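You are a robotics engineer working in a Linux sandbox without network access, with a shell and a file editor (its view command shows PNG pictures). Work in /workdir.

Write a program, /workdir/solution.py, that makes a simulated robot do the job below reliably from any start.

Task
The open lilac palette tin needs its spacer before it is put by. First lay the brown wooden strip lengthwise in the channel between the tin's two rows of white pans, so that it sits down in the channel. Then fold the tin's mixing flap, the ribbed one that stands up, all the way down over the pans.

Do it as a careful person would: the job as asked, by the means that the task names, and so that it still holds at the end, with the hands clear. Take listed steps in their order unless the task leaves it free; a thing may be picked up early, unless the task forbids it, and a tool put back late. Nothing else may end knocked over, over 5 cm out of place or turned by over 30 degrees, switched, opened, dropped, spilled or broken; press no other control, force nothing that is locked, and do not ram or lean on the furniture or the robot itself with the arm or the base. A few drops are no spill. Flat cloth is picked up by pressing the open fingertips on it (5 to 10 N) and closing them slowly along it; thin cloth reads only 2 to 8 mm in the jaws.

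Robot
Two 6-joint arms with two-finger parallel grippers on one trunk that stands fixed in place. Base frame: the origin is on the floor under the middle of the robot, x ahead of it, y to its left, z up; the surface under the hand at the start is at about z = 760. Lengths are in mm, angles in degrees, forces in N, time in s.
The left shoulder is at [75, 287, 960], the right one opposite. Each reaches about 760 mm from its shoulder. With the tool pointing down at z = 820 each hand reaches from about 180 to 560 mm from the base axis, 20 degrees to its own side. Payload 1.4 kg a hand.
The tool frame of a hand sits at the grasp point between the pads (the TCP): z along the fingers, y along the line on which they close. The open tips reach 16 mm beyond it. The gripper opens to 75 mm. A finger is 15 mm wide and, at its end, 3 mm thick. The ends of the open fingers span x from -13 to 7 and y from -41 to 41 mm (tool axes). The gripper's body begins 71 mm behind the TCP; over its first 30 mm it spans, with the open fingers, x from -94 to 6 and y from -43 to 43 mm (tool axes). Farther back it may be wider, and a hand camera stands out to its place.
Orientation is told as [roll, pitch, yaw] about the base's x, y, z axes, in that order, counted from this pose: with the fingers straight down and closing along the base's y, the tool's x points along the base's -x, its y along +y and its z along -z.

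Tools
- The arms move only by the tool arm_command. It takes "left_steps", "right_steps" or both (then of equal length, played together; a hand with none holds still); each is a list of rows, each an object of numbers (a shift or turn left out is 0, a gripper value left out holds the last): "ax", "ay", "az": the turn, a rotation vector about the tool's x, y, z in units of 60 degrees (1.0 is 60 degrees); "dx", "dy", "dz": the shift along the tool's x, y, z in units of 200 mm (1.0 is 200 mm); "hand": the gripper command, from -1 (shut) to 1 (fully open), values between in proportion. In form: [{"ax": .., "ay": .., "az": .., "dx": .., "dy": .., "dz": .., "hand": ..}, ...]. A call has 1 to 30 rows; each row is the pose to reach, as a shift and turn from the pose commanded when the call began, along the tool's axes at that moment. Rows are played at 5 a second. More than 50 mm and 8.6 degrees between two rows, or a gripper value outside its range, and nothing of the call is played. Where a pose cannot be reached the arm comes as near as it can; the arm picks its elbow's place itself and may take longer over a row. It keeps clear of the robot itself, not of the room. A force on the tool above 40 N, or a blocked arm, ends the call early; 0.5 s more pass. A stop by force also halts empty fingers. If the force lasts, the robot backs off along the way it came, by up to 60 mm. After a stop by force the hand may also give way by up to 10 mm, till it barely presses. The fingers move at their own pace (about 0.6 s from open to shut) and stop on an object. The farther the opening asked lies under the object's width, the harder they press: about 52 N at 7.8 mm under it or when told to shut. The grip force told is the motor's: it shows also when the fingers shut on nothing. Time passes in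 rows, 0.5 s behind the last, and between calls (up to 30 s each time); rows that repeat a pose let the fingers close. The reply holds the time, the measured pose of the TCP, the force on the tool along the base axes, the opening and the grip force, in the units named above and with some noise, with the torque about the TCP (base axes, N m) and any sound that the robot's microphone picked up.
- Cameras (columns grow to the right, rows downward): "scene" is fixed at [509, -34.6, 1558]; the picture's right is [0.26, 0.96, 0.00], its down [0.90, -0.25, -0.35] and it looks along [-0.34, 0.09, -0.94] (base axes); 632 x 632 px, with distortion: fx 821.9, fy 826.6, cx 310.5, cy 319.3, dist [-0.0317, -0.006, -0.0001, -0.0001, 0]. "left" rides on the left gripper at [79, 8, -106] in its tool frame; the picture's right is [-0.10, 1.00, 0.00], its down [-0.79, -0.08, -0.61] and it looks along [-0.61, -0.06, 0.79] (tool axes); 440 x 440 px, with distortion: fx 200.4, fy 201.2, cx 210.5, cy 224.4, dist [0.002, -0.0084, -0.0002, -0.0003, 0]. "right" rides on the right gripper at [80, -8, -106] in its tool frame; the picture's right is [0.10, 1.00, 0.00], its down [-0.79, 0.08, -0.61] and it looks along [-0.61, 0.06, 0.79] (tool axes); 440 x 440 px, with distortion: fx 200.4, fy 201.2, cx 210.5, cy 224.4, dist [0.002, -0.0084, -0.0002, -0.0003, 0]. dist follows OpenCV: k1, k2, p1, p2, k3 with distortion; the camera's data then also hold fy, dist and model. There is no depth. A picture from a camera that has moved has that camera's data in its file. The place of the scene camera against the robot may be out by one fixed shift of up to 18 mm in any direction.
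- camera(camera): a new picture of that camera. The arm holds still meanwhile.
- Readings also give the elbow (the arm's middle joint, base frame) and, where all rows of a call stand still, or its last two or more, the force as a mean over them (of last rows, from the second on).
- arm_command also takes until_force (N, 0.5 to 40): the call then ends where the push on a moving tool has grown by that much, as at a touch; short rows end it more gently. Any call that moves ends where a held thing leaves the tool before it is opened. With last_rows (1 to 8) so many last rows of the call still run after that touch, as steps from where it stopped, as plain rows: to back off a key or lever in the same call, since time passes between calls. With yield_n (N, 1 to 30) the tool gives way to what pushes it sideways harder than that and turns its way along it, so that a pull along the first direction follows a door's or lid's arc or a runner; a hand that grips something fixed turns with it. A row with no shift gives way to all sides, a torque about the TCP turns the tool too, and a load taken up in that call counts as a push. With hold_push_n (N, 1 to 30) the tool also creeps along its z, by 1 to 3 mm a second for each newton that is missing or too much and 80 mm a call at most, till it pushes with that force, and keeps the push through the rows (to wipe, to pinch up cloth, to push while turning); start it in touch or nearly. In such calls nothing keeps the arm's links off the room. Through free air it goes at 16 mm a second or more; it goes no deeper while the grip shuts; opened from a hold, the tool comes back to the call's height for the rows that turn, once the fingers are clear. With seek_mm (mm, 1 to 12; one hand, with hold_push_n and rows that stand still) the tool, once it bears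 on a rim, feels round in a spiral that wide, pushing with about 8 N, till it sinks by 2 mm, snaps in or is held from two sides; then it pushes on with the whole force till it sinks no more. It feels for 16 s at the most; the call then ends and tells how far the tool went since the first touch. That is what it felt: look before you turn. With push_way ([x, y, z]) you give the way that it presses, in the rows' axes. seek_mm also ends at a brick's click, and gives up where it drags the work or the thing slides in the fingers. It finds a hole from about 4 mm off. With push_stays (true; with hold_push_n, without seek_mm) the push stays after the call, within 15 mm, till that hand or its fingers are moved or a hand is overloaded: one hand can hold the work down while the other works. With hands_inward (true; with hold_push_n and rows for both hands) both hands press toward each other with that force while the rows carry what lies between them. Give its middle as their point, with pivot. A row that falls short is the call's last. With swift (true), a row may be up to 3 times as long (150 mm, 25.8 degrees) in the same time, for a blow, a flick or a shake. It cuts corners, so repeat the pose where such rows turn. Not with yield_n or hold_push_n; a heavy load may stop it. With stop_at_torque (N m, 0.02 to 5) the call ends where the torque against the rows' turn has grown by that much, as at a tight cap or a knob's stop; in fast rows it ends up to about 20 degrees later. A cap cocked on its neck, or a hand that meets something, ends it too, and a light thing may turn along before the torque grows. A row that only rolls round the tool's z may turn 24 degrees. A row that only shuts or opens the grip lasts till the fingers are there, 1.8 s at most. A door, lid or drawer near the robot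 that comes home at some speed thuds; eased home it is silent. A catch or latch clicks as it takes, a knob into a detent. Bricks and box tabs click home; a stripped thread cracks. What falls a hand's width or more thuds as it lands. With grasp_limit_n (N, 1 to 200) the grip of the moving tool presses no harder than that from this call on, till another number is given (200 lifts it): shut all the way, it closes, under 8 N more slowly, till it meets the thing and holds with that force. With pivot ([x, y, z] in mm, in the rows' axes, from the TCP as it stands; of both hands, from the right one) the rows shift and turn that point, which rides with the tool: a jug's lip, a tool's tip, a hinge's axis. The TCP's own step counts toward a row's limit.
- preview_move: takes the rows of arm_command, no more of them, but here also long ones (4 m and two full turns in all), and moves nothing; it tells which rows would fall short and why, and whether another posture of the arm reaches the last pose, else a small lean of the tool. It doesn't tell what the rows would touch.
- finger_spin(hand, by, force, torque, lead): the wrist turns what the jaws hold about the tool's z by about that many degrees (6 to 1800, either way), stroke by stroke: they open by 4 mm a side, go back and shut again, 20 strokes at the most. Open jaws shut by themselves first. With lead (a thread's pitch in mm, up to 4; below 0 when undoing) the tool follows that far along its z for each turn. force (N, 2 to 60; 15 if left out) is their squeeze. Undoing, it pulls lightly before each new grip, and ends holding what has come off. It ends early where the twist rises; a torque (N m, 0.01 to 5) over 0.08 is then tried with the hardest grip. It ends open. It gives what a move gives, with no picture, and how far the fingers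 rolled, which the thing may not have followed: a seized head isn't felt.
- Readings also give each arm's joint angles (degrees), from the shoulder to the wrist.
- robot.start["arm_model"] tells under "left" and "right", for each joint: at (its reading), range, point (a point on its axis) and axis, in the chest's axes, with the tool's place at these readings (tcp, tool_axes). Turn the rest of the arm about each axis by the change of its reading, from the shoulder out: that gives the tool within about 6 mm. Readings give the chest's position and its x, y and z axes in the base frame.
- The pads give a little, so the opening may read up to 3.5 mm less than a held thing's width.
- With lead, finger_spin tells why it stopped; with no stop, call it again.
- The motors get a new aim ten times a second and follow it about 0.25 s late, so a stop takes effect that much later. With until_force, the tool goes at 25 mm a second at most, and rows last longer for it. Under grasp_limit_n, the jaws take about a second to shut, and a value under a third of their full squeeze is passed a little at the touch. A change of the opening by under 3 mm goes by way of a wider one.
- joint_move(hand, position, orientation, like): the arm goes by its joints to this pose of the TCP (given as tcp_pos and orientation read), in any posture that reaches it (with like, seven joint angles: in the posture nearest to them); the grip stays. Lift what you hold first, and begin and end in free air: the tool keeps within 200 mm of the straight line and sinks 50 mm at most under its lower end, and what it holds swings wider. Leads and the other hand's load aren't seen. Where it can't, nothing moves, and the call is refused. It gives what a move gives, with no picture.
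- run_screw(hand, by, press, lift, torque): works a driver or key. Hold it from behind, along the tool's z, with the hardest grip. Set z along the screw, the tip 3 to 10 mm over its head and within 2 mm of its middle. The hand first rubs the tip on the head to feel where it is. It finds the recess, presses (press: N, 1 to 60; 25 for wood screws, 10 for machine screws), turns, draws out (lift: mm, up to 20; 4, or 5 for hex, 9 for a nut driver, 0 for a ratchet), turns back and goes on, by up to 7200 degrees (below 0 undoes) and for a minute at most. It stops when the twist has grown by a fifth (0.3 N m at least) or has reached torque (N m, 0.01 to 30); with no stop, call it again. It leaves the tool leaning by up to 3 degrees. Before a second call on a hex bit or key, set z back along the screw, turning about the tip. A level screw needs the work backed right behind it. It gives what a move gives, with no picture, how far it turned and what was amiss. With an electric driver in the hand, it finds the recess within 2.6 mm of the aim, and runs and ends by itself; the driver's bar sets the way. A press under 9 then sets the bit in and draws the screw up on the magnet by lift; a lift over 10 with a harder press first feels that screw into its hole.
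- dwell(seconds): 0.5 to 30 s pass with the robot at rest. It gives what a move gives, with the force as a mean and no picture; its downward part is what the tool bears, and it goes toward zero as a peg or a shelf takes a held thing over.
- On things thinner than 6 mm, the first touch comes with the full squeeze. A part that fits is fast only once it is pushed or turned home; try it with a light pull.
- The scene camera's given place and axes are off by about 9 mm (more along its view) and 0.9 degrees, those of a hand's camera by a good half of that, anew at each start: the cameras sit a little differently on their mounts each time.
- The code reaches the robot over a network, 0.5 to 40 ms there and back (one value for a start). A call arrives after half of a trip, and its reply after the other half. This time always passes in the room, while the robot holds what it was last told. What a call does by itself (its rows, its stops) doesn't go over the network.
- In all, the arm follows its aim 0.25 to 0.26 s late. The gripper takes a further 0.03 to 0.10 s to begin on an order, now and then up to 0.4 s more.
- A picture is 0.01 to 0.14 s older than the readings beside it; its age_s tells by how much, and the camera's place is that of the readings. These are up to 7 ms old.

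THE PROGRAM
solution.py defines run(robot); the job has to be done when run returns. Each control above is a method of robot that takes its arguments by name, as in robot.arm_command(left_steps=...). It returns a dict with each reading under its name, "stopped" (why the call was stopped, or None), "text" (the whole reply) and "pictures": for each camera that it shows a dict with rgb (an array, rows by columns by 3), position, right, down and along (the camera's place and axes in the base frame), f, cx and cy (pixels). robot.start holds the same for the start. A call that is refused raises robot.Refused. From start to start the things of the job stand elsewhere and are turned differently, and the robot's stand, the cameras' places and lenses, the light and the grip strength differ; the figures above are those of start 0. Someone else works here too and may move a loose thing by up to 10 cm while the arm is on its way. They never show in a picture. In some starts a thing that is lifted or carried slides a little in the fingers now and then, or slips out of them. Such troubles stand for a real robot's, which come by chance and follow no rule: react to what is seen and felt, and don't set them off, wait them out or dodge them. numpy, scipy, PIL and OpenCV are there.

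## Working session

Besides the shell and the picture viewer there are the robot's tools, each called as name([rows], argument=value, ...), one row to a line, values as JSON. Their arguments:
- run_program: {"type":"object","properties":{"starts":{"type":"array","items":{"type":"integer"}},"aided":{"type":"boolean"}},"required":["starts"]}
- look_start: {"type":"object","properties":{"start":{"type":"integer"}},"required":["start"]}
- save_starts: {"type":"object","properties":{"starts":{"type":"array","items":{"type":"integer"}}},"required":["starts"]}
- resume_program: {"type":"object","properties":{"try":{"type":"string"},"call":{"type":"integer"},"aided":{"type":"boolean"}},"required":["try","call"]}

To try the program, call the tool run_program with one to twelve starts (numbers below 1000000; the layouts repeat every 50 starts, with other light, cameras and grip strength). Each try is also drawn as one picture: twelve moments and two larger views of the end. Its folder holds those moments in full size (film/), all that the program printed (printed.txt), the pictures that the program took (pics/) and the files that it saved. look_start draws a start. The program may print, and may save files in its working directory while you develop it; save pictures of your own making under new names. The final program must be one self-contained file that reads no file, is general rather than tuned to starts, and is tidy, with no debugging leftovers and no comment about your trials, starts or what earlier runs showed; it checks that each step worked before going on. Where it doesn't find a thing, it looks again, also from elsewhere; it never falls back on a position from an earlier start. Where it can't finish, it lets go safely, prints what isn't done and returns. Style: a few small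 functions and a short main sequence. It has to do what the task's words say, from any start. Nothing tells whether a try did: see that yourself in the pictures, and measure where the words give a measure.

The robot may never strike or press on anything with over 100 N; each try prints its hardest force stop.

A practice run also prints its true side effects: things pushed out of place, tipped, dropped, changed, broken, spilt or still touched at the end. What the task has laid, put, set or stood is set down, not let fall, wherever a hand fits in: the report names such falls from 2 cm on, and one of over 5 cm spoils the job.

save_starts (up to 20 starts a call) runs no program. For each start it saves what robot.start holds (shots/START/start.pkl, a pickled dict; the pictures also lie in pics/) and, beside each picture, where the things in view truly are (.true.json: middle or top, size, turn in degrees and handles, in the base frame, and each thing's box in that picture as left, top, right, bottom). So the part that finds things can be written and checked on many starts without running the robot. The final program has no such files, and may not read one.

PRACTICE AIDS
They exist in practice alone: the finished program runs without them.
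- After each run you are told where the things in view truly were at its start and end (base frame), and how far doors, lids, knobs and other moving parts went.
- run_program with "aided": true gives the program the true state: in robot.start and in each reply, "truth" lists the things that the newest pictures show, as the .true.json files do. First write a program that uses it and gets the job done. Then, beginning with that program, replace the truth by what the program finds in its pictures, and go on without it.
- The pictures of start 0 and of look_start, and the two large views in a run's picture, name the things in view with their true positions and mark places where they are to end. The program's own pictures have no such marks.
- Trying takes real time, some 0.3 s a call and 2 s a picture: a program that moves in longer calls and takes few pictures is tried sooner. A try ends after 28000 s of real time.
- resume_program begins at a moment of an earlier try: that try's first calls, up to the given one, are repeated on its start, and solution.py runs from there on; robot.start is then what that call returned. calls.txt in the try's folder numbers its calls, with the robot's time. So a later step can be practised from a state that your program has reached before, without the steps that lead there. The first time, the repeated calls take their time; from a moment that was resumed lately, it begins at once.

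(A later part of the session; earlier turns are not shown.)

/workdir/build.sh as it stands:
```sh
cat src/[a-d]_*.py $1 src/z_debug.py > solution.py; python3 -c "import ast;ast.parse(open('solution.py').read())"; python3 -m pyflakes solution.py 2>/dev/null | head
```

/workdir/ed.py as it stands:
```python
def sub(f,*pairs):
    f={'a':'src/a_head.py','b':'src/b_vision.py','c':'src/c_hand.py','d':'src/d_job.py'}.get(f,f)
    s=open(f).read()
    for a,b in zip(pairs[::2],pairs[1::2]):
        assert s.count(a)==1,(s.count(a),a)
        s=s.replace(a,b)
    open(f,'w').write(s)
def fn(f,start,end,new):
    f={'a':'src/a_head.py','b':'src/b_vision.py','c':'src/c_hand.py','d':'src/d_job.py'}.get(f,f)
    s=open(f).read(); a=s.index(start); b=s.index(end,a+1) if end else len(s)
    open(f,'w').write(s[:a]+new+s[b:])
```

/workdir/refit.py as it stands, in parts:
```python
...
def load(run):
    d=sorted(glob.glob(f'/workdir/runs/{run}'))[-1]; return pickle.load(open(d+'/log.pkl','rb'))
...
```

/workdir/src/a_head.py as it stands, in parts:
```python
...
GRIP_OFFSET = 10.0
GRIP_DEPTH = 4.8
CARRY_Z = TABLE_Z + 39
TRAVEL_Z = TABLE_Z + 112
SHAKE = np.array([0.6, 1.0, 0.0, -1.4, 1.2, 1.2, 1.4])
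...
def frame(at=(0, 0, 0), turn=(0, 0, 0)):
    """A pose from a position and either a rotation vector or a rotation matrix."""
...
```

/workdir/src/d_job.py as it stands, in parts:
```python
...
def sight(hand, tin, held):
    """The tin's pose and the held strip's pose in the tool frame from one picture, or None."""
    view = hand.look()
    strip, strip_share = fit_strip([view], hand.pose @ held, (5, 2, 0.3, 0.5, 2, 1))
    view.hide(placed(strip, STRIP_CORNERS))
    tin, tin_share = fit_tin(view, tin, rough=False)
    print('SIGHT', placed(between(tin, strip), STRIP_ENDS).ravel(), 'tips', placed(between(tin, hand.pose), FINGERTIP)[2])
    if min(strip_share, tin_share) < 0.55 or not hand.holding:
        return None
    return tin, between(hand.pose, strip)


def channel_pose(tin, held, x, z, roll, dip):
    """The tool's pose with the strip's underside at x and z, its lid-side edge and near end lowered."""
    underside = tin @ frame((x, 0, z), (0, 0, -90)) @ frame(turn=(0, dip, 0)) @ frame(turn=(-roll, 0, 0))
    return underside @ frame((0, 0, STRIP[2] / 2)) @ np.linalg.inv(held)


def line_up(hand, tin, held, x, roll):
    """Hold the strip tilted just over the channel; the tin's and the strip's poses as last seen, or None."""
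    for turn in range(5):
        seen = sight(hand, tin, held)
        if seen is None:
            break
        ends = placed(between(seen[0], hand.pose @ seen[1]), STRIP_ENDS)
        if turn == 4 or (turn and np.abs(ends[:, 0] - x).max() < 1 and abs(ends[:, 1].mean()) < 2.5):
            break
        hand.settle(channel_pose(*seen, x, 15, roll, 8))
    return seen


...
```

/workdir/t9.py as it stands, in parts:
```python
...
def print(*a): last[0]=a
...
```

```bash
cd /workdir && ls runs | tail -30; ls runs/025_start23; python3 - <<'E'
import pickle,glob,numpy as np
for d in sorted(glob.glob('runs/02[1-5]*')+glob.glob('runs/018*')):
    try: L,F=pickle.load(open(d+'/log.pkl','rb'))
    except Exception as e: print(d,e); continue
    last={}
    for n,kw,r,_ in L:
        for t in r.get('truth',[]) or []:
            last[t['name']]=t
    s=last.get('wooden strip'); ks=[k for k in last if 'tin' in k]
    t=last[ks[0]]
    print(d, ks, s.get('centre'), s.get('yaw'), t.get('centre'), t.get('yaw'))
E
```

```text
017_start5
017_start6
018_start3
018_start7
018_start8
018_start9
019_start3
020_start3
021_start10
021_start11
021_start13
021_start14
021_start15
021_start16
021_start17
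021_start18
021_start19
021_start20
022_start17
023_start17
024_start14
024_start17
024_start30
024_start35
025_start21
025_start22
025_start23
025_start24
025_start25
025_start30
calls.txt
film
film.png
log.pkl
pics
printed.txt
solution.py
trace.txt
runs/018_start3 ['palette tin'] [459.0, -107.0, 770.0] 91.0 [459.0, -105.0, 769.0] -90.0
runs/018_start7 ['palette tin'] [410.0, -55.0, 770.0] -89.0 [412.0, -54.0, 769.0] -89.0
runs/018_start8 ['palette tin'] [461.0, -106.0, 770.0] -90.0 [461.0, -105.0, 769.0] -90.0
runs/018_start9 ['palette tin'] [460.0, -61.0, 770.0] 91.0 [461.0, -55.0, 769.0] -90.0
runs/021_start10 ['palette tin'] [461.0, -56.0, 770.0] 90.0 [463.0, -55.0, 769.0] -89.0
runs/021_start11 ['palette tin'] [513.0, -55.0, 770.0] -89.0 [512.0, -55.0, 769.0] -89.0
runs/021_start13 ['palette tin'] [511.0, -58.0, 770.0] 91.0 [510.0, -55.0, 769.0] -90.0
runs/021_start14 ['palette tin'] [411.0, -3.0, 770.0] 91.0 [413.0, -4.0, 769.0] -89.0
runs/021_start15 ['palette tin'] [508.0, -106.0, 770.0] 90.0 [509.0, -105.0, 769.0] -90.0
runs/021_start16 ['palette tin'] [511.0, -57.0, 770.0] -89.0 [511.0, -55.0, 769.0] -89.0
runs/021_start17 ['palette tin'] [315.0, 157.0, 765.0] 19.0 [409.0, -5.0, 769.0] -90.0
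runs/021_start18 ['palette tin'] [513.0, -58.0, 770.0] -90.0 [512.0, -55.0, 769.0] -90.0
runs/021_start19 ['palette tin'] [460.0, -106.0, 770.0] -90.0 [460.0, -105.0, 769.0] -90.0
runs/021_start20 ['palette tin'] [412.0, -56.0, 770.0] 90.0 [410.0, -55.0, 769.0] -90.0
runs/022_start17 ['palette tin'] [315.0, 157.0, 765.0] 19.0 [409.0, -5.0, 769.0] -90.0
runs/023_start17 ['palette tin'] [315.0, 157.0, 765.0] 19.0 [409.0, -5.0, 769.0] -90.0
runs/024_start14 ['palette tin'] [411.0, -5.0, 770.0] 91.0 [413.0, -5.0, 769.0] -89.0
runs/024_start17 ['palette tin'] [412.0, -6.0, 770.0] 91.0 [412.0, -4.0, 769.0] -89.0
runs/024_start30 ['palette tin'] [332.0, 164.0, 765.0] -180.0 [409.0, -5.0, 769.0] -90.0
runs/024_start35 ['palette tin'] [412.0, -4.0, 770.0] 90.0 [411.0, -4.0, 769.0] -89.0
runs/025_start21 ['palette tin'] [460.0, -110.0, 770.0] 90.0 [459.0, -106.0, 769.0] -89.0
runs/025_start22 ['palette tin'] [460.0, -55.0, 770.0] 90.0 [462.0, -55.0, 769.0] -90.0
runs/025_start23 ['palette tin'] [412.0, -64.0, 770.0] 90.0 [411.0, -58.0, 769.0] -90.0
runs/025_start24 ['palette tin'] [462.0, -60.0, 770.0] -89.0 [460.0, -55.0, 769.0] -90.0
runs/025_start25 ['palette tin'] [410.0, -54.0, 770.0] -90.0 [409.0, -55.0, 769.0] -90.0
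runs/025_start30 ['palette tin'] [412.0, -8.0, 770.0] 91.0 [412.0, -5.0, 769.0] -88.0
```

```bash
cd /workdir && for d in runs/025_start2[134] runs/025_start30 runs/025_start25; do echo $d; grep -E "SIGHT|picture" $d/trace.txt | grep -A1 -B1 SIGHT | grep -v '^--' | cut -c1-120 | tail -9; grep -E "picture" $d/trace.txt | tail -6 | cut -c1-90; done
```

```text
runs/025_start21
   [34] picture right [([458.0, -104.0, 805.0], 90.0, 1, None), ([419.0, -105.0, 809.0], None, None, 100.0)]
SIGHT [ -1.6 -51.6  24.8  -1.6  56.4  25.9] tips 33.22465931153164
   [36] picture right [([457.0, -110.0, 790.0], 90.0, 15, None), ([419.0, -105.0, 809.0], None, None, 100.0)]
SIGHT [ -2.6 -52.6   3.5  -3.   54.5  16.9] tips 16.519311509796793
   [38] picture right [([460.0, -111.0, 778.0], 90.0, 10, None), ([419.0, -105.0, 809.0], None, None, 100.0)]
SIGHT [ -0.7 -50.   -5.9   0.6  57.6   2.5] tips 3.901762965671704
   [40] picture right [([461.0, -111.0, 775.0], 91.0, 5, None), ([419.0, -106.0, 809.0], None, None, 100.1)]
SIGHT [ -0.4 -51.3  -5.6   0.2  56.7  -3.7] tips 2.0316967359211127
   [45] picture scene [([460.0, -110.0, 770.0], 90.0, 0, None), ([419.0, -106.0, 809.0], None, None, 100.1)]
   [40] picture right [([461.0, -111.0, 775.0], 91.0, 5, None), ([419.0, -106.0, 809.0], N
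   [45] picture scene [([460.0, -110.0, 770.0], 90.0, 0, None), ([419.0, -106.0, 809.0], N
   [47] picture right [([460.0, -110.0, 770.0], 90.0, 0, None), ([419.0, -106.0, 809.0], N
   [48] picture right [([460.0, -110.0, 770.0], 90.0, 0, None), ([419.0, -106.0, 809.0], N
   [57] picture right [([460.0, -110.0, 770.0], 90.0, 0, None), ([419.0, -106.0, 809.0], N
   [70] picture right [([460.0, -110.0, 770.0], 90.0, 0, None), ([460.0, -106.0, 777.0], N
runs/025_start23
   [131] picture right [([409.0, -63.0, 792.0], 89.0, 10, None), ([369.0, -57.0, 809.0], None, None, 100.1)]
SIGHT [ -2.6 -55.6   4.6  -0.8  51.6  17.2] tips 18.317948134703364
   [133] picture right [([408.0, -61.0, 794.0], 89.0, 15, None), ([369.0, -57.0, 809.0], None, None, 100.1)]
SIGHT [ -3.2 -53.4   5.5  -3.4  53.4  21.2] tips 20.223749622663014
   [135] picture right [([412.0, -62.0, 776.0], 89.0, 9, None), ([370.0, -57.0, 809.0], None, None, 100.1)]
SIGHT [ -1.1 -48.3  -8.3   0.7  59.4   0.6] tips 2.951618562307054
   [137] picture right [([413.0, -64.0, 775.0], 90.0, 3, None), ([371.0, -58.0, 809.0], None, None, 100.2)]
SIGHT [ -0.6 -52.1  -6.3   0.2  55.9  -6.3] tips 1.9289760805073435
   [142] picture scene [([412.0, -63.0, 770.0], 90.0, 0, None), ([371.0, -58.0, 809.0], None, None, 100.2)]
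   [137] picture right [([413.0, -64.0, 775.0], 90.0, 3, None), ([371.0, -58.0, 809.0], No
   [142] picture scene [([412.0, -63.0, 770.0], 90.0, 0, None), ([371.0, -58.0, 809.0], No
   [144] picture right [([412.0, -63.0, 770.0], 90.0, 0, None), ([371.0, -58.0, 809.0], No
   [145] picture right [([412.0, -63.0, 770.0], 90.0, 0, None), ([371.0, -58.0, 809.0], No
   [154] picture right [([412.0, -63.0, 770.0], 90.0, 0, None), ([371.0, -58.0, 809.0], No
   [165] picture right [([412.0, -64.0, 770.0], 90.0, 0, None), ([411.0, -58.0, 777.0], No
runs/025_start24
   [72] picture right [([459.0, -58.0, 794.0], -90.0, 15, None), ([419.0, -55.0, 809.0], None, None, 100.0)]
SIGHT [ -0.5 -50.8   6.8  -0.8  56.1  22.1] tips 19.477958147771226
   [74] picture right [([457.0, -59.0, 793.0], -90.0, 16, None), ([419.0, -55.0, 809.0], None, None, 100.0)]
SIGHT [ -2.7 -51.7   5.8  -2.5  55.3  20.9] tips 18.36197132045661
   [76] picture right [([460.0, -61.0, 778.0], -90.0, 10, None), ([419.0, -56.0, 809.0], None, None, 100.0)]
SIGHT [ -0.4 -50.6  -6.1   0.3  57.    3.2] tips 3.0740280511004308
   [78] picture right [([461.0, -61.0, 776.0], -89.0, 4, None), ([420.0, -56.0, 809.0], None, None, 100.1)]
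SIGHT [ -0.1 -53.5  -4.5   0.2  54.5  -3.3] tips 1.8928352281632215
   [83] picture scene [([461.0, -60.0, 770.0], -89.0, 0, None), ([420.0, -56.0, 809.0], None, None, 100.1)]
   [78] picture right [([461.0, -61.0, 776.0], -89.0, 4, None), ([420.0, -56.0, 809.0], No
   [83] picture scene [([461.0, -60.0, 770.0], -89.0, 0, None), ([420.0, -56.0, 809.0], No
   [85] picture right [([461.0, -60.0, 770.0], -89.0, 0, None), ([420.0, -56.0, 809.0], No
   [86] picture right [([461.0, -60.0, 770.0], -89.0, 0, None), ([420.0, -56.0, 809.0], No
   [96] picture right [([461.0, -60.0, 770.0], -89.0, 0, None), ([420.0, -56.0, 809.0], No
   [109] picture right [([462.0, -60.0, 770.0], -89.0, 0, None), ([461.0, -55.0, 777.0], N
runs/025_start30
   [108] picture right [([409.0, -9.0, 797.0], 90.0, 16, None), ([369.0, -5.0, 809.0], None, None, 100.0)]
SIGHT [ -1.  -53.6   8.7  -1.2  53.3  24. ] tips 23.13682569882016
   [110] picture right [([408.0, -7.0, 796.0], 91.0, 15, None), ([369.0, -5.0, 809.0], None, None, 100.0)]
SIGHT [ -2.7 -51.8   7.7  -2.9  55.1  22.8] tips 22.10193369721408
   [112] picture right [([413.0, -9.0, 777.0], 90.0, 10, None), ([370.0, -6.0, 809.0], None, None, 100.0)]
SIGHT [ -1.1 -48.8  -7.3   1.3  58.9   1.4] tips 3.6925455740065125
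   [114] picture right [([414.0, -8.0, 776.0], 92.0, 4, None), ([372.0, -6.0, 809.0], None, None, 100.1)]
SIGHT [ -0.4 -50.4  -6.1   1.   57.5  -4. ] tips 2.5888879481368186
   [119] picture scene [([412.0, -8.0, 770.0], 91.0, 0, None), ([372.0, -6.0, 809.0], None, None, 100.1)]
   [114] picture right [([414.0, -8.0, 776.0], 92.0, 4, None), ([372.0, -6.0, 809.0], None
   [119] picture scene [([412.0, -8.0, 770.0], 91.0, 0, None), ([372.0, -6.0, 809.0], None
   [121] picture right [([412.0, -8.0, 770.0], 91.0, 0, None), ([372.0, -6.0, 809.0], None
   [122] picture right [([412.0, -8.0, 770.0], 91.0, 0, None), ([372.0, -6.0, 809.0], None
   [132] picture right [([412.0, -8.0, 770.0], 91.0, 0, None), ([372.0, -6.0, 809.0], None
   [144] picture right [([412.0, -8.0, 770.0], 91.0, 0, None), ([412.0, -5.0, 777.0], None
runs/025_start25
   [37] picture right [([409.0, -54.0, 794.0], -90.0, 15, None), ([369.0, -55.0, 809.0], None, None, 100.0)]
SIGHT [ -0.6 -51.9   7.2  -0.9  54.8  23.5] tips 19.389074146762734
   [39] picture right [([407.0, -57.0, 794.0], -90.0, 14, None), ([369.0, -55.0, 809.0], None, None, 100.0)]
SIGHT [ -2.4 -54.6   6.9  -2.4  52.4  22. ] tips 18.605950378023064
   [41] picture right [([411.0, -55.0, 777.0], -90.0, 10, None), ([369.0, -55.0, 809.0], None, None, 100.0)]
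SIGHT [ -0.2 -50.   -6.3   0.9  57.5   3. ] tips 2.5568170485624115
   [43] picture right [([411.0, -55.0, 776.0], -90.0, 4, None), ([369.0, -55.0, 809.0], None, None, 100.1)]
SIGHT [  0.1 -51.7  -6.    0.3  56.2  -1.8] tips 1.2055408462776356
   [48] picture scene [([410.0, -54.0, 770.0], -89.0, 0, None), ([369.0, -55.0, 809.0], None, None, 100.1)]
   [43] picture right [([411.0, -55.0, 776.0], -90.0, 4, None), ([369.0, -55.0, 809.0], No
   [48] picture scene [([410.0, -54.0, 770.0], -89.0, 0, None), ([369.0, -55.0, 809.0], No
   [50] picture right [([410.0, -54.0, 770.0], -89.0, 0, None), ([369.0, -55.0, 809.0], No
   [51] picture right [([410.0, -54.0, 770.0], -89.0, 0, None), ([369.0, -55.0, 809.0], No
   [61] picture right [([410.0, -54.0, 770.0], -89.0, 0, None), ([369.0, -55.0, 809.0], No
   [73] picture right [([410.0, -54.0, 770.0], -90.0, 0, None), ([409.0, -55.0, 777.0], No
```

```bash
cd /workdir && python3 - <<'E'
from ed import *
sub('d',"if min(strip_share, tin_share) < 0.55 or not hand.holding:","if strip_share < 0.55 or tin_share < 0.4 or not hand.holding:",
"underside = tin @ frame((x, 0, z), (0, 0, -90))","underside = tin @ frame((x, CHANNEL_AIM, z), (0, 0, -90))",
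"abs(ends[:, 1].mean()) < 2.5):","abs(ends[:, 1].mean() - CHANNEL_AIM) < 2.5):")
sub('a',"GRIP_DEPTH = 4.8\n","GRIP_DEPTH = 4.8\nCHANNEL_AIM = 2.5\n")
E
sh build.sh
```

```text
(no output)
```

run_program(starts=[0,1,2,4,5,6,12,26,27,28,29,31], aided=true)

```text
start 0: the program ran to its end; ended at 121 s after 69 calls; force stops 0; side effects: none; picture: runs/026_start0/film.png
truly, at the start (base frame, mm): wooden strip middle [343.0, 111.0, 766.0], turned -154.0 degrees; pan rack channel top [409.0, -55.0, 765.0], turned -90.0 degrees; mixing flap middle [369.0, -55.0, 809.0], turned to 100.0 degrees (shut 0.0, open 184.0); pan rack spring tab middle [380.0, -105.0, 769.0], turned to -1.3 degrees (shut -5.0, open 12.0); pan rack spring tab middle [380.0, -88.0, 769.0], turned to -1.3 degrees (shut -5.0, open 12.0); half pan middle [390.0, -105.0, 770.0], turned -90.0 degrees; pan rack spring tab middle [380.0, -72.0, 769.0], turned to -1.3 degrees (shut -5.0, open 12.0); half pan middle [390.0, -88.0, 770.0], turned -90.0 degrees; half pan middle [390.0, -72.0, 770.0], turned -90.0 degrees; pan rack spring tab middle [380.0, -55.0, 769.0], turned to -1.3 degrees (shut -5.0, open 12.0); half pan middle [390.0, -55.0, 770.0], turned -90.0 degrees; pan rack spring tab middle [380.0, -38.0, 769.0], turned to -1.3 degrees (shut -5.0, open 12.0); half pan middle [390.0, -38.0, 770.0], turned -90.0 degrees; half pan middle [427.0, -105.0, 770.0], turned -90.0 degrees; pan rack spring tab middle [380.0, -22.0, 769.0], turned to -1.3 degrees (shut -5.0, open 12.0); half pan middle [427.0, -88.0, 770.0], turned -90.0 degrees
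truly, at the end (base frame, mm): wooden strip middle [412.0, -55.0, 770.0], turned -89.0 degrees; pan rack channel top [412.0, -54.0, 765.0], turned -89.0 degrees; mixing flap middle [411.0, -54.0, 777.0], turned to -0.0 degrees (shut 0.0, open 184.0); steel ruler middle [410.0, 490.0, 761.0], turned -89.0 degrees; pencil middle [455.0, 469.0, 763.0], turned -93.0 degrees; paint tube middle [552.0, -389.0, 769.0], turned -91.0 degrees; paint tube middle [552.0, -333.0, 769.0], turned -89.0 degrees; paint tube middle [553.0, -413.0, 769.0], turned -86.0 degrees; paint tube middle [554.0, -306.0, 769.0], turned -90.0 degrees; watercolour paper sheet middle [545.0, 450.0, 760.0]; paint tube middle [550.0, -274.0, 769.0], turned -87.0 degrees; paint tube middle [562.0, -437.0, 769.0], turned -78.0 degrees; tube cap middle [591.0, -410.0, 774.0], turned -86.0 degrees; half pan middle [431.0, -104.0, 770.0], turned -89.0 degrees; eraser middle [465.0, 620.0, 766.0], turned -65.0 degrees; tube cap middle [599.0, -429.0, 774.0], turned -78.0 degrees
truly, parts that move: mixing flap turns from 0 (shut) to 184 (open) degrees: 100 at the start, -0 to 100.1 on the way, -0 at the end; pan rack spring tab turns from -5 (shut) to 12 (open) degrees: -1.3 at the start, -1.3 to -1.3 on the way, -1.3 at the end; pan rack spring tab turns from -5 (shut) to 12 (open) degrees: -1.3 at the start, -1.3 to -1.3 on the way, -1.3 at the end; pan rack spring tab turns from -5 (shut) to 12 (open) degrees: -1.3 at the start, -1.3 to -1.3 on the way, -1.3 at the end; pan rack spring tab turns from -5 (shut) to 12 (open) degrees: -1.3 at the start, -1.3 to -1.3 on the way, -1.3 at the end; pan rack spring tab turns from -5 (shut) to 12 (open) degrees: -1.3 at the start, -1.3 to -1.3 on the way, -1.3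 at the end; pan rack spring tab turns from -5 (shut) to 12 (open) degrees: -1.3 at the start, -1.3 to -1.3 on the way, -1.3 at the end; pan rack spring tab turns from -5 (shut) to 12 (open) degrees: -1.3 at the start, -1.3 to -1.3 on the way, -1.3 at the end
Done: the strip lies in the channel and the flap is down.

start 1: the program ran to its end; ended at 124 s after 68 calls; force stops 0; side effects: none; picture: runs/026_start1/film.png
truly, at the start (base frame, mm): wooden strip middle [308.0, 50.0, 765.0], turned -127.0 degrees; pan rack channel top [409.0, -105.0, 765.0], turned -90.0 degrees; mixing flap middle [369.0, -105.0, 809.0], turned to 100.0 degrees (shut 0.0, open 184.0); pan rack spring tab middle [380.0, -155.0, 769.0], turned to -1.3 degrees (shut -5.0, open 12.0); half pan middle [390.0, -155.0, 770.0], turned -90.0 degrees; pan rack spring tab middle [380.0, -138.0, 769.0], turned to -1.3 degrees (shut -5.0, open 12.0); half pan middle [390.0, -138.0, 770.0], turned -90.0 degrees; pan rack spring tab middle [380.0, -122.0, 769.0], turned to -1.3 degrees (shut -5.0, open 12.0); half pan middle [390.0, -122.0, 770.0], turned -90.0 degrees; half pan middle [427.0, -155.0, 770.0], turned -90.0 degrees; pan rack spring tab middle [380.0, -105.0, 769.0], turned to -1.3 degrees (shut -5.0, open 12.0); half pan middle [427.0, -138.0, 770.0], turned -90.0 degrees; half pan middle [390.0, -105.0, 770.0], turned -90.0 degrees; half pan middle [427.0, -122.0, 770.0], turned -90.0 degrees; pan rack spring tab middle [380.0, -88.0, 769.0], turned to -1.3 degrees (shut -5.0, open 12.0); pan rack spring tab middle [380.0, -55.0, 769.0], turned to -1.3 degrees (shut -5.0, open 12.0)
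truly, at the end (base frame, mm): wooden strip middle [411.0, -102.0, 770.0], turned -91.0 degrees; pan rack channel top [411.0, -104.0, 765.0], turned -91.0 degrees; mixing flap middle [410.0, -104.0, 777.0], turned to -0.0 degrees (shut 0.0, open 184.0); steel ruler middle [410.0, 440.0, 761.0], turned -89.0 degrees; pencil middle [455.0, 419.0, 763.0], turned -93.0 degrees; half pan middle [428.0, -155.0, 770.0], turned -91.0 degrees; paint tube middle [552.0, -383.0, 769.0], turned -89.0 degrees; paint tube middle [550.0, -324.0, 769.0], turned -87.0 degrees; watercolour paper sheet middle [545.0, 400.0, 760.0]; paint tube middle [554.0, -356.0, 769.0], turned -90.0 degrees; paint tube middle [557.0, -408.0, 769.0], turned -86.0 degrees; paint tube middle [552.0, -439.0, 769.0], turned -91.0 degrees; eraser middle [465.0, 570.0, 766.0], turned -65.0 degrees; half pan middle [428.0, -138.0, 770.0], turned -91.0 degrees; paint tube middle [553.0, -463.0, 769.0], turned -86.0 degrees; half pan middle [429.0, -121.0, 770.0], turned -91.0 degrees
truly, parts that move: mixing flap turns from 0 (shut) to 184 (open) degrees: 100 at the start, -0 to 100.1 on the way, -0 at the end; pan rack spring tab turns from -5 (shut) to 12 (open) degrees: -1.3 at the start, -1.3 to -1.3 on the way, -1.3 at the end; pan rack spring tab turns from -5 (shut) to 12 (open) degrees: -1.3 at the start, -1.3 to -1.3 on the way, -1.3 at the end; pan rack spring tab turns from -5 (shut) to 12 (open) degrees: -1.3 at the start, -1.3 to -1.3 on the way, -1.3 at the end; pan rack spring tab turns from -5 (shut) to 12 (open) degrees: -1.3 at the start, -1.3 to -1.3 on the way, -1.3 at the end; pan rack spring tab turns from -5 (shut) to 12 (open) degrees: -1.3 at the start, -1.3 to -1.3 on the way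, -1.3 at the end; pan rack spring tab turns from -5 (shut) to 12 (open) degrees: -1.3 at the start, -1.3 to -1.3 on the way, -1.3 at the end; pan rack spring tab turns from -5 (shut) to 12 (open) degrees: -1.3 at the start, -1.3 to -1.3 on the way, -1.3 at the end
Done: the strip lies in the channel and the flap is down.

start 2: the program ran to its end; ended at 118 s after 66 calls; force stops 0; side effects: none; picture: runs/026_start2/film.png
truly, at the start (base frame, mm): wooden strip middle [322.0, 123.0, 765.0], turned -19.0 degrees; pan rack channel top [459.0, -55.0, 765.0], turned -90.0 degrees; mixing flap middle [419.0, -55.0, 809.0], turned to 100.0 degrees (shut 0.0, open 184.0); half pan middle [440.0, -5.0, 770.0], turned -90.0 degrees; half pan middle [440.0, -22.0, 770.0], turned -90.0 degrees; half pan middle [477.0, -5.0, 770.0], turned -90.0 degrees; half pan middle [440.0, -38.0, 770.0], turned -90.0 degrees; half pan middle [477.0, -22.0, 770.0], turned -90.0 degrees; half pan middle [440.0, -105.0, 770.0], turned -90.0 degrees; half pan middle [440.0, -88.0, 770.0], turned -90.0 degrees; half pan middle [440.0, -55.0, 770.0], turned -90.0 degrees; half pan middle [477.0, -38.0, 770.0], turned -90.0 degrees; half pan middle [440.0, -72.0, 770.0], turned -90.0 degrees; palette tin middle [459.0, -55.0, 769.0], turned -90.0 degrees; pan rack middle [459.0, -55.0, 768.0], turned -90.0 degrees; half pan middle [477.0, -55.0, 770.0], turned -90.0 degrees
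truly, at the end (base frame, mm): wooden strip middle [462.0, -52.0, 770.0], turned 90.0 degrees; pan rack channel top [462.0, -54.0, 765.0], turned -90.0 degrees; mixing flap middle [461.0, -54.0, 777.0], turned to -0.0 degrees (shut 0.0, open 184.0); steel ruler middle [460.0, 490.0, 761.0], turned -89.0 degrees; pencil middle [505.0, 469.0, 763.0], turned -93.0 degrees; paint tube middle [602.0, -389.0, 769.0], turned -91.0 degrees; paint tube middle [602.0, -333.0, 769.0], turned -89.0 degrees; paint tube middle [603.0, -413.0, 769.0], turned -86.0 degrees; paint tube middle [607.0, -358.0, 769.0], turned -86.0 degrees; paint tube middle [604.0, -306.0, 769.0], turned -90.0 degrees; paint tube middle [600.0, -274.0, 769.0], turned -87.0 degrees; watercolour paper sheet middle [595.0, 450.0, 760.0]; half pan middle [481.0, -104.0, 770.0], turned -90.0 degrees; paint tube middle [612.0, -437.0, 769.0], turned -78.0 degrees; half pan middle [481.0, -88.0, 770.0], turned -90.0 degrees; eraser middle [515.0, 620.0, 766.0], turned -65.0 degrees
truly, parts that move: mixing flap turns from 0 (shut) to 184 (open) degrees: 100 at the start, -0 to 100.1 on the way, -0 at the end; pan rack spring tab turns from -5 (shut) to 12 (open) degrees: -1.3 at the start, -1.3 to -1.3 on the way, -1.3 at the end; pan rack spring tab turns from -5 (shut) to 12 (open) degrees: -1.3 at the start, -1.3 to -1.3 on the way, -1.3 at the end; pan rack spring tab turns from -5 (shut) to 12 (open) degrees: -1.3 at the start, -1.3 to -1.3 on the way, -1.3 at the end; pan rack spring tab turns from -5 (shut) to 12 (open) degrees: -1.3 at the start, -1.3 to -1.3 on the way, -1.3 at the end; pan rack spring tab turns from -5 (shut) to 12 (open) degrees: -1.3 at the start, -1.3 to -1.3 on the way, -1.3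 at the end; pan rack spring tab turns from -5 (shut) to 12 (open) degrees: -1.3 at the start, -1.4 to -1.3 on the way, -1.4 at the end; palette lid turns from 0 (shut) to 180 (open) degrees: 180 at the start, 180 to 180 on the way, 180 at the end
Done: the strip lies in the channel and the flap is down.

start 4: the program ran to its end; ended at 219 s after 126 calls; force stops 0; side effects: none; picture: runs/026_start4/film.png
truly, at the start (base frame, mm): wooden strip middle [307.0, 108.0, 765.0], turned -51.0 degrees; pan rack channel top [409.0, -55.0, 765.0], turned -90.0 degrees; mixing flap middle [369.0, -55.0, 809.0], turned to 100.0 degrees (shut 0.0, open 184.0); half pan middle [390.0, -5.0, 770.0], turned -90.0 degrees; half pan middle [390.0, -22.0, 770.0], turned -90.0 degrees; half pan middle [427.0, -5.0, 770.0], turned -90.0 degrees; half pan middle [390.0, -38.0, 770.0], turned -90.0 degrees; half pan middle [427.0, -22.0, 770.0], turned -90.0 degrees; half pan middle [390.0, -55.0, 770.0], turned -90.0 degrees; half pan middle [427.0, -38.0, 770.0], turned -90.0 degrees; half pan middle [390.0, -105.0, 770.0], turned -90.0 degrees; palette tin middle [409.0, -55.0, 769.0], turned -90.0 degrees; pan rack middle [409.0, -55.0, 768.0], turned -90.0 degrees; half pan middle [390.0, -88.0, 770.0], turned -90.0 degrees; half pan middle [390.0, -72.0, 770.0], turned -90.0 degrees; half pan middle [427.0, -55.0, 770.0], turned -90.0 degrees
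truly, at the end (base frame, mm): wooden strip middle [413.0, -55.0, 770.0], turned -88.0 degrees; pan rack channel top [413.0, -55.0, 765.0], turned -88.0 degrees; mixing flap middle [415.0, -54.0, 777.0], turned to -0.0 degrees (shut 0.0, open 184.0); steel ruler middle [410.0, 490.0, 761.0], turned -89.0 degrees; pencil middle [455.0, 469.0, 763.0], turned -93.0 degrees; paint tube middle [552.0, -389.0, 769.0], turned -91.0 degrees; paint tube middle [552.0, -333.0, 769.0], turned -89.0 degrees; paint tube middle [557.0, -358.0, 769.0], turned -86.0 degrees; paint tube middle [553.0, -413.0, 769.0], turned -86.0 degrees; paint tube middle [554.0, -306.0, 769.0], turned -90.0 degrees; paint tube middle [550.0, -274.0, 769.0], turned -87.0 degrees; watercolour paper sheet middle [545.0, 450.0, 760.0]; paint tube middle [562.0, -437.0, 769.0], turned -78.0 degrees; tube cap middle [591.0, -389.0, 774.0], turned -91.0 degrees; tube cap middle [591.0, -410.0, 774.0], turned -86.0 degrees; tube cap middle [599.0, -429.0, 774.0], turned -78.0 degrees
truly, parts that move: mixing flap turns from 0 (shut) to 184 (open) degrees: 100 at the start, -0 to 100.4 on the way, -0 at the end; pan rack spring tab turns from -5 (shut) to 12 (open) degrees: -1.3 at the start, -1.4 to -1.3 on the way, -1.4 at the end; pan rack spring tab turns from -5 (shut) to 12 (open) degrees: -1.3 at the start, -1.4 to -1.3 on the way, -1.4 at the end; pan rack spring tab turns from -5 (shut) to 12 (open) degrees: -1.3 at the start, -1.3 to -1.3 on the way, -1.3 at the end; pan rack spring tab turns from -5 (shut) to 12 (open) degrees: -1.3 at the start, -1.3 to -1.3 on the way, -1.3 at the end; pan rack spring tab turns from -5 (shut) to 12 (open) degrees: -1.4 at the start, -1.4 to -1.3 on the way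, -1.3 at the end; pan rack spring tab turns from -5 (shut) to 12 (open) degrees: -1.3 at the start, -1.3 to -1.3 on the way, -1.3 at the end; pan rack spring tab turns from -5 (shut) to 12 (open) degrees: -1.2 at the start, -1.3 to -1.2 on the way, -1.3 at the end
Done: the strip lies in the channel and the flap is down.

start 5: the program ran to its end; ended at 176 s after 110 calls; force stops 0; side effects: none; picture: runs/026_start5/film.png
truly, at the start (base frame, mm): wooden strip middle [366.0, 128.0, 765.0], turned -31.0 degrees; pan rack channel top [459.0, -55.0, 765.0], turned -90.0 degrees; mixing flap middle [419.0, -55.0, 809.0], turned to 100.0 degrees (shut 0.0, open 184.0); half pan middle [440.0, -105.0, 770.0], turned -90.0 degrees; half pan middle [440.0, -88.0, 770.0], turned -90.0 degrees; half pan middle [440.0, -72.0, 770.0], turned -90.0 degrees; half pan middle [477.0, -105.0, 770.0], turned -90.0 degrees; half pan middle [440.0, -55.0, 770.0], turned -90.0 degrees; half pan middle [477.0, -88.0, 770.0], turned -90.0 degrees; half pan middle [477.0, -72.0, 770.0], turned -90.0 degrees; half pan middle [440.0, -38.0, 770.0], turned -90.0 degrees; palette tin middle [459.0, -55.0, 769.0], turned -90.0 degrees; pan rack middle [459.0, -55.0, 768.0], turned -90.0 degrees; half pan middle [477.0, -55.0, 770.0], turned -90.0 degrees; half pan middle [440.0, -22.0, 770.0], turned -90.0 degrees; half pan middle [440.0, -5.0, 770.0], turned -90.0 degrees
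truly, at the end (base frame, mm): wooden strip middle [462.0, -54.0, 770.0], turned -90.0 degrees; pan rack channel top [462.0, -54.0, 765.0], turned -90.0 degrees; mixing flap middle [462.0, -54.0, 777.0], turned to -0.0 degrees (shut 0.0, open 184.0); steel ruler middle [460.0, 490.0, 761.0], turned -89.0 degrees; pencil middle [505.0, 469.0, 763.0], turned -93.0 degrees; paint tube middle [602.0, -389.0, 769.0], turned -91.0 degrees; paint tube middle [602.0, -333.0, 769.0], turned -89.0 degrees; paint tube middle [603.0, -413.0, 769.0], turned -86.0 degrees; paint tube middle [607.0, -358.0, 769.0], turned -86.0 degrees; paint tube middle [604.0, -306.0, 769.0], turned -90.0 degrees; watercolour paper sheet middle [595.0, 450.0, 760.0]; paint tube middle [600.0, -274.0, 769.0], turned -87.0 degrees; paint tube middle [612.0, -437.0, 769.0], turned -78.0 degrees; eraser middle [515.0, 620.0, 766.0], turned -65.0 degrees; tube cap middle [642.0, -306.0, 774.0], turned -90.0 degrees; tube cap middle [638.0, -272.0, 774.0], turned -87.0 degrees
truly, parts that move: mixing flap turns from 0 (shut) to 184 (open) degrees: 100 at the start, -0 to 100.1 on the way, -0 at the end; pan rack spring tab turns from -5 (shut) to 12 (open) degrees: -1.3 at the start, -1.4 to -1.3 on the way, -1.4 at the end; palette lid turns from 0 (shut) to 180 (open) degrees: 180 at the start, 180 to 180 on the way, 180 at the end; pan rack spring tab turns from -5 (shut) to 12 (open) degrees: -1.3 at the start, -1.3 to -1.3 on the way, -1.3 at the end; pan rack spring tab turns from -5 (shut) to 12 (open) degrees: -1.3 at the start, -1.3 to -1.3 on the way, -1.3 at the end; pan rack spring tab turns from -5 (shut) to 12 (open) degrees: -1.3 at the start, -1.3 to -1.3 on the way, -1.3 at the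 end; pan rack spring tab turns from -5 (shut) to 12 (open) degrees: -1.3 at the start, -1.3 to -1.3 on the way, -1.3 at the end; pan rack spring tab turns from -5 (shut) to 12 (open) degrees: -0 at the start, -1.3 to -0 on the way, -1.3 at the end
Done: the strip lies in the channel and the flap is down.

start 6: the program ran to its end; ended at 160 s after 82 calls; force stops 0; side effects: none; picture: runs/026_start6/film.png
truly, at the start (base frame, mm): wooden strip middle [407.0, 116.0, 765.0], turned 54.0 degrees; pan rack channel top [509.0, -55.0, 765.0], turned -90.0 degrees; mixing flap middle [469.0, -55.0, 809.0], turned to 100.0 degrees (shut 0.0, open 184.0); pan rack spring tab middle [480.0, -105.0, 769.0], turned to -1.3 degrees (shut -5.0, open 12.0); pan rack spring tab middle [480.0, -88.0, 769.0], turned to -1.3 degrees (shut -5.0, open 12.0); pan rack spring tab middle [480.0, -72.0, 769.0], turned to -1.3 degrees (shut -5.0, open 12.0); half pan middle [490.0, -105.0, 770.0], turned -90.0 degrees; half pan middle [490.0, -88.0, 770.0], turned -90.0 degrees; pan rack spring tab middle [480.0, -55.0, 769.0], turned to -1.3 degrees (shut -5.0, open 12.0); half pan middle [490.0, -72.0, 770.0], turned -90.0 degrees; pan rack spring tab middle [480.0, -38.0, 769.0], turned to -1.3 degrees (shut -5.0, open 12.0); half pan middle [490.0, -55.0, 770.0], turned -90.0 degrees; pan rack spring tab middle [480.0, -5.0, 769.0], turned to -1.3 degrees (shut -5.0, open 12.0); pan rack spring tab middle [480.0, -22.0, 769.0], turned to -1.3 degrees (shut -5.0, open 12.0); half pan middle [490.0, -38.0, 770.0], turned -90.0 degrees; half pan middle [490.0, -5.0, 770.0], turned -90.0 degrees
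truly, at the end (base frame, mm): wooden strip middle [511.0, -55.0, 770.0], turned 91.0 degrees; pan rack channel top [511.0, -56.0, 765.0], turned -89.0 degrees; mixing flap middle [513.0, -55.0, 777.0], turned to -0.0 degrees (shut 0.0, open 184.0); steel ruler middle [510.0, 490.0, 761.0], turned -89.0 degrees; pencil middle [555.0, 469.0, 763.0], turned -93.0 degrees; paint tube middle [652.0, -333.0, 769.0], turned -89.0 degrees; paint tube middle [652.0, -389.0, 769.0], turned -91.0 degrees; paint tube middle [653.0, -413.0, 769.0], turned -86.0 degrees; paint tube middle [657.0, -358.0, 769.0], turned -86.0 degrees; paint tube middle [654.0, -306.0, 769.0], turned -90.0 degrees; paint tube middle [650.0, -274.0, 769.0], turned -87.0 degrees; watercolour paper sheet middle [645.0, 450.0, 760.0]; paint tube middle [662.0, -437.0, 769.0], turned -78.0 degrees; eraser middle [565.0, 620.0, 766.0], turned -65.0 degrees; pan rack middle [511.0, -56.0, 768.0], turned -89.0 degrees; palette tin middle [513.0, -55.0, 769.0], turned -89.0 degrees
truly, parts that move: mixing flap turns from 0 (shut) to 184 (open) degrees: 100 at the start, -0 to 100.4 on the way, -0 at the end; pan rack spring tab turns from -5 (shut) to 12 (open) degrees: -1.3 at the start, -1.3 to -1.3 on the way, -1.3 at the end; pan rack spring tab turns from -5 (shut) to 12 (open) degrees: -1.3 at the start, -1.3 to -1.3 on the way, -1.3 at the end; pan rack spring tab turns from -5 (shut) to 12 (open) degrees: -1.3 at the start, -1.3 to -1.3 on the way, -1.3 at the end; pan rack spring tab turns from -5 (shut) to 12 (open) degrees: -1.3 at the start, -1.3 to -1.3 on the way, -1.3 at the end; pan rack spring tab turns from -5 (shut) to 12 (open) degrees: -1.3 at the start, -1.3 to -1.3 on the way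, -1.3 at the end; pan rack spring tab turns from -5 (shut) to 12 (open) degrees: -1.3 at the start, -1.3 to -1.3 on the way, -1.3 at the end; pan rack spring tab turns from -5 (shut) to 12 (open) degrees: -1.3 at the start, -1.3 to -1.3 on the way, -1.3 at the end
Done: the strip lies in the channel and the flap is down.

start 12: the program ran to its end; ended at 160 s after 76 calls; force stops 0; side effects: none; picture: runs/026_start12/film.png
truly, at the start (base frame, mm): wooden strip middle [412.0, 163.0, 765.0], turned 38.0 degrees; pan rack channel top [509.0, -5.0, 765.0], turned -90.0 degrees; mixing flap middle [469.0, -5.0, 809.0], turned to 100.0 degrees (shut 0.0, open 184.0); half pan middle [490.0, -55.0, 770.0], turned -90.0 degrees; half pan middle [490.0, -38.0, 770.0], turned -90.0 degrees; half pan middle [490.0, -22.0, 770.0], turned -90.0 degrees; half pan middle [490.0, -5.0, 770.0], turned -90.0 degrees; half pan middle [490.0, 12.0, 770.0], turned -90.0 degrees; half pan middle [490.0, 28.0, 770.0], turned -90.0 degrees; steel ruler middle [510.0, 540.0, 761.0], turned -89.0 degrees; palette tin middle [509.0, -5.0, 769.0], turned -90.0 degrees; pan rack middle [509.0, -5.0, 768.0], turned -90.0 degrees; half pan middle [490.0, 45.0, 770.0], turned -90.0 degrees; half pan middle [527.0, -55.0, 770.0], turned -90.0 degrees; half pan middle [527.0, -39.0, 770.0], turned -90.0 degrees; half pan middle [527.0, -22.0, 770.0], turned -90.0 degrees
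truly, at the end (base frame, mm): wooden strip middle [513.0, -7.0, 770.0], turned 90.0 degrees; pan rack channel top [513.0, -5.0, 765.0], turned -90.0 degrees; mixing flap middle [512.0, -5.0, 777.0], turned to -0.0 degrees (shut 0.0, open 184.0); steel ruler middle [510.0, 540.0, 761.0], turned -89.0 degrees; pencil middle [555.0, 519.0, 763.0], turned -93.0 degrees; paint tube middle [653.0, -363.0, 769.0], turned -86.0 degrees; paint tube middle [652.0, -339.0, 769.0], turned -91.0 degrees; paint tube middle [652.0, -283.0, 769.0], turned -89.0 degrees; paint tube middle [657.0, -308.0, 769.0], turned -86.0 degrees; paint tube middle [662.0, -387.0, 769.0], turned -78.0 degrees; paint tube middle [654.0, -256.0, 769.0], turned -90.0 degrees; half pan middle [495.0, 45.0, 770.0], turned -90.0 degrees; watercolour paper sheet middle [645.0, 500.0, 760.0]; paint tube middle [650.0, -224.0, 769.0], turned -87.0 degrees; tube cap middle [691.0, -360.0, 774.0], turned -86.0 degrees; tube cap middle [691.0, -339.0, 774.0], turned -91.0 degrees
truly, parts that move: mixing flap turns from 0 (shut) to 184 (open) degrees: 100 at the start, -0 to 100.2 on the way, -0 at the end; palette lid turns from 0 (shut) to 180 (open) degrees: 180 at the start, 180 to 180 on the way, 180 at the end; pan rack spring tab turns from -5 (shut) to 12 (open) degrees: -1.3 at the start, -1.3 to -1.3 on the way, -1.3 at the end; pan rack spring tab turns from -5 (shut) to 12 (open) degrees: -1.3 at the start, -1.3 to -1.3 on the way, -1.3 at the end; pan rack spring tab turns from -5 (shut) to 12 (open) degrees: -1.3 at the start, -1.3 to -1.3 on the way, -1.3 at the end; pan rack spring tab turns from -5 (shut) to 12 (open) degrees: -1.3 at the start, -1.3 to -1.3 on the way, -1.3 at the end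; pan rack spring tab turns from -5 (shut) to 12 (open) degrees: -1.3 at the start, -1.3 to -1.3 on the way, -1.3 at the end; pan rack spring tab turns from -5 (shut) to 12 (open) degrees: -1.3 at the start, -1.3 to -1.3 on the way, -1.3 at the end
Done: the strip lies in the channel and the flap is down.

start 26: the program ran to its end; ended at 144 s after 74 calls; force stops 0; side effects: none; picture: runs/026_start26/film.png
truly, at the start (base frame, mm): wooden strip middle [302.0, 84.0, 765.0], turned -86.0 degrees; pan rack channel top [409.0, -105.0, 765.0], turned -90.0 degrees; mixing flap middle [369.0, -105.0, 809.0], turned to 100.0 degrees (shut 0.0, open 184.0); half pan middle [390.0, -55.0, 770.0], turned -90.0 degrees; half pan middle [390.0, -72.0, 770.0], turned -90.0 degrees; half pan middle [390.0, -88.0, 770.0], turned -90.0 degrees; half pan middle [427.0, -55.0, 770.0], turned -90.0 degrees; half pan middle [390.0, -105.0, 770.0], turned -90.0 degrees; half pan middle [427.0, -72.0, 770.0], turned -90.0 degrees; half pan middle [390.0, -155.0, 770.0], turned -90.0 degrees; half pan middle [390.0, -138.0, 770.0], turned -90.0 degrees; half pan middle [390.0, -122.0, 770.0], turned -90.0 degrees; half pan middle [427.0, -88.0, 770.0], turned -90.0 degrees; palette tin middle [409.0, -105.0, 769.0], turned -90.0 degrees; pan rack middle [409.0, -105.0, 768.0], turned -90.0 degrees; half pan middle [427.0, -105.0, 770.0], turned -90.0 degrees
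truly, at the end (base frame, mm): wooden strip middle [412.0, -104.0, 770.0], turned -90.0 degrees; pan rack channel top [412.0, -104.0, 765.0], turned -90.0 degrees; mixing flap middle [411.0, -104.0, 777.0], turned to -0.0 degrees (shut 0.0, open 184.0); steel ruler middle [410.0, 440.0, 761.0], turned -89.0 degrees; pencil middle [455.0, 419.0, 763.0], turned -93.0 degrees; half pan middle [430.0, -154.0, 770.0], turned -90.0 degrees; paint tube middle [552.0, -383.0, 769.0], turned -89.0 degrees; paint tube middle [550.0, -324.0, 769.0], turned -87.0 degrees; paint tube middle [554.0, -356.0, 769.0], turned -90.0 degrees; watercolour paper sheet middle [545.0, 400.0, 760.0]; paint tube middle [557.0, -408.0, 769.0], turned -86.0 degrees; half pan middle [430.0, -137.0, 770.0], turned -90.0 degrees; paint tube middle [552.0, -439.0, 769.0], turned -91.0 degrees; eraser middle [465.0, 570.0, 766.0], turned -65.0 degrees; paint tube middle [553.0, -463.0, 769.0], turned -86.0 degrees; half pan middle [430.0, -121.0, 770.0], turned -90.0 degrees
truly, parts that move: mixing flap turns from 0 (shut) to 184 (open) degrees: 100 at the start, -0 to 100.1 on the way, -0 at the end; palette lid turns from 0 (shut) to 180 (open) degrees: 180 at the start, 180 to 180 on the way, 180 at the end; pan rack spring tab turns from -5 (shut) to 12 (open) degrees: -1.3 at the start, -1.3 to -1.3 on the way, -1.3 at the end; pan rack spring tab turns from -5 (shut) to 12 (open) degrees: -1.3 at the start, -1.3 to -1.3 on the way, -1.3 at the end; pan rack spring tab turns from -5 (shut) to 12 (open) degrees: -1.3 at the start, -1.3 to -1.3 on the way, -1.3 at the end; pan rack spring tab turns from -5 (shut) to 12 (open) degrees: -1.3 at the start, -1.3 to -1.3 on the way, -1.3 at the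 end; pan rack spring tab turns from -5 (shut) to 12 (open) degrees: -1.3 at the start, -1.3 to -1.3 on the way, -1.3 at the end; pan rack spring tab turns from -5 (shut) to 12 (open) degrees: -1.3 at the start, -1.3 to -1.3 on the way, -1.3 at the end
Done: the strip lies in the channel and the flap is down.

start 27: the program ran to its end; ended at 266 s after 136 calls; force stops 0; side effects: none; picture: runs/026_start27/film.png
truly, at the start (base frame, mm): wooden strip middle [377.0, 184.0, 765.0], turned -28.0 degrees; pan rack channel top [509.0, -5.0, 765.0], turned -90.0 degrees; mixing flap middle [469.0, -5.0, 809.0], turned to 100.0 degrees (shut 0.0, open 184.0); pan rack spring tab middle [480.0, -55.0, 769.0], turned to -1.3 degrees (shut -5.0, open 12.0); pan rack spring tab middle [480.0, -38.0, 769.0], turned to -1.3 degrees (shut -5.0, open 12.0); half pan middle [490.0, -55.0, 770.0], turned -90.0 degrees; pan rack spring tab middle [480.0, -22.0, 769.0], turned to -1.3 degrees (shut -5.0, open 12.0); half pan middle [490.0, -38.0, 770.0], turned -90.0 degrees; pan rack spring tab middle [480.0, 45.0, 769.0], turned to -1.3 degrees (shut -5.0, open 12.0); half pan middle [490.0, -22.0, 770.0], turned -90.0 degrees; pan rack spring tab middle [480.0, -5.0, 769.0], turned to -1.3 degrees (shut -5.0, open 12.0); half pan middle [490.0, 45.0, 770.0], turned -90.0 degrees; half pan middle [490.0, -5.0, 770.0], turned -90.0 degrees; pan rack spring tab middle [480.0, 28.0, 769.0], turned to -1.3 degrees (shut -5.0, open 12.0); pan rack spring tab middle [480.0, 12.0, 769.0], turned to -1.3 degrees (shut -5.0, open 12.0); half pan middle [490.0, 28.0, 770.0], turned -90.0 degrees
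truly, at the end (base frame, mm): wooden strip middle [517.0, -5.0, 770.0], turned -88.0 degrees; pan rack channel top [517.0, -5.0, 765.0], turned -87.0 degrees; mixing flap middle [515.0, -4.0, 777.0], turned to -0.0 degrees (shut 0.0, open 184.0); steel ruler middle [510.0, 540.0, 761.0], turned -89.0 degrees; pencil middle [555.0, 519.0, 763.0], turned -93.0 degrees; paint tube middle [653.0, -363.0, 769.0], turned -86.0 degrees; paint tube middle [652.0, -339.0, 769.0], turned -91.0 degrees; paint tube middle [652.0, -283.0, 769.0], turned -89.0 degrees; paint tube middle [657.0, -308.0, 769.0], turned -86.0 degrees; paint tube middle [662.0, -387.0, 769.0], turned -78.0 degrees; watercolour paper sheet middle [645.0, 500.0, 760.0]; paint tube middle [654.0, -256.0, 769.0], turned -90.0 degrees; paint tube middle [650.0, -224.0, 769.0], turned -87.0 degrees; eraser middle [565.0, 670.0, 766.0], turned -65.0 degrees
truly, parts that move: mixing flap turns from 0 (shut) to 184 (open) degrees: 100 at the start, -0 to 100.3 on the way, -0 at the end; pan rack spring tab turns from -5 (shut) to 12 (open) degrees: -1.3 at the start, -1.3 to -1.3 on the way, -1.3 at the end; pan rack spring tab turns from -5 (shut) to 12 (open) degrees: -1.3 at the start, -1.3 to -1.3 on the way, -1.3 at the end; pan rack spring tab turns from -5 (shut) to 12 (open) degrees: -1.3 at the start, -1.3 to -1.3 on the way, -1.3 at the end; pan rack spring tab turns from -5 (shut) to 12 (open) degrees: -1.3 at the start, -1.3 to -1.3 on the way, -1.3 at the end; pan rack spring tab turns from -5 (shut) to 12 (open) degrees: -1.3 at the start, -1.3 to -1.3 on the way, -1.3 at the end; pan rack spring tab turns from -5 (shut) to 12 (open) degrees: -1.3 at the start, -1.3 to -1.3 on the way, -1.3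 at the end; pan rack spring tab turns from -5 (shut) to 12 (open) degrees: -1.3 at the start, -1.3 to -1.3 on the way, -1.3 at the end
Done: the strip lies in the channel and the flap is down.

start 28: the program ran to its end; ended at 122 s after 70 calls; force stops 0; side effects: none; picture: runs/026_start28/film.png
truly, at the start (base frame, mm): wooden strip middle [331.0, 139.0, 765.0], turned 68.0 degrees; pan rack channel top [459.0, -55.0, 765.0], turned -90.0 degrees; mixing flap middle [419.0, -55.0, 809.0], turned to 100.0 degrees (shut 0.0, open 184.0); half pan middle [440.0, -88.0, 770.0], turned -90.0 degrees; half pan middle [440.0, -72.0, 770.0], turned -90.0 degrees; half pan middle [440.0, -55.0, 770.0], turned -90.0 degrees; half pan middle [440.0, -38.0, 770.0], turned -90.0 degrees; half pan middle [477.0, -105.0, 770.0], turned -90.0 degrees; half pan middle [440.0, -22.0, 770.0], turned -90.0 degrees; palette tin middle [459.0, -55.0, 769.0], turned -90.0 degrees; pan rack middle [459.0, -55.0, 768.0], turned -90.0 degrees; half pan middle [477.0, -88.0, 770.0], turned -90.0 degrees; half pan middle [440.0, -5.0, 770.0], turned -90.0 degrees; half pan middle [477.0, -72.0, 770.0], turned -90.0 degrees; half pan middle [477.0, -55.0, 770.0], turned -90.0 degrees; half pan middle [477.0, -38.0, 770.0], turned -90.0 degrees
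truly, at the end (base frame, mm): wooden strip middle [460.0, -54.0, 770.0], turned 90.0 degrees; pan rack channel top [461.0, -55.0, 765.0], turned -90.0 degrees; mixing flap middle [462.0, -54.0, 777.0], turned to -0.0 degrees (shut 0.0, open 184.0); steel ruler middle [460.0, 490.0, 761.0], turned -89.0 degrees; pencil middle [505.0, 469.0, 763.0], turned -93.0 degrees; paint tube middle [602.0, -389.0, 769.0], turned -91.0 degrees; paint tube middle [602.0, -333.0, 769.0], turned -89.0 degrees; paint tube middle [603.0, -413.0, 769.0], turned -86.0 degrees; paint tube middle [607.0, -358.0, 769.0], turned -86.0 degrees; paint tube middle [604.0, -306.0, 769.0], turned -90.0 degrees; watercolour paper sheet middle [595.0, 450.0, 760.0]; paint tube middle [600.0, -274.0, 769.0], turned -87.0 degrees; half pan middle [479.0, -105.0, 770.0], turned -90.0 degrees; paint tube middle [612.0, -437.0, 769.0], turned -78.0 degrees; half pan middle [479.0, -88.0, 770.0], turned -90.0 degrees; eraser middle [515.0, 620.0, 766.0], turned -65.0 degrees
truly, parts that move: mixing flap turns from 0 (shut) to 184 (open) degrees: 100 at the start, -0 to 100.4 on the way, -0 at the end; pan rack spring tab turns from -5 (shut) to 12 (open) degrees: -1.3 at the start, -1.3 to -1.3 on the way, -1.3 at the end; pan rack spring tab turns from -5 (shut) to 12 (open) degrees: -1.3 at the start, -1.3 to -1.3 on the way, -1.3 at the end; pan rack spring tab turns from -5 (shut) to 12 (open) degrees: -1.3 at the start, -1.4 to -1.3 on the way, -1.3 at the end; palette lid turns from 0 (shut) to 180 (open) degrees: 180 at the start, 180 to 180 on the way, 180 at the end; pan rack spring tab turns from -5 (shut) to 12 (open) degrees: -1.3 at the start, -1.3 to -1.3 on the way, -1.3 at the end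; pan rack spring tab turns from -5 (shut) to 12 (open) degrees: -1.3 at the start, -1.3 to -1.3 on the way, -1.3 at the end; pan rack spring tab turns from -5 (shut) to 12 (open) degrees: -1.3 at the start, -1.3 to -1.3 on the way, -1.3 at the end
Done: the strip lies in the channel and the flap is down.

start 29: the program ran to its end; ended at 135 s after 73 calls; force stops 0; side effects: none; picture: runs/026_start29/film.png
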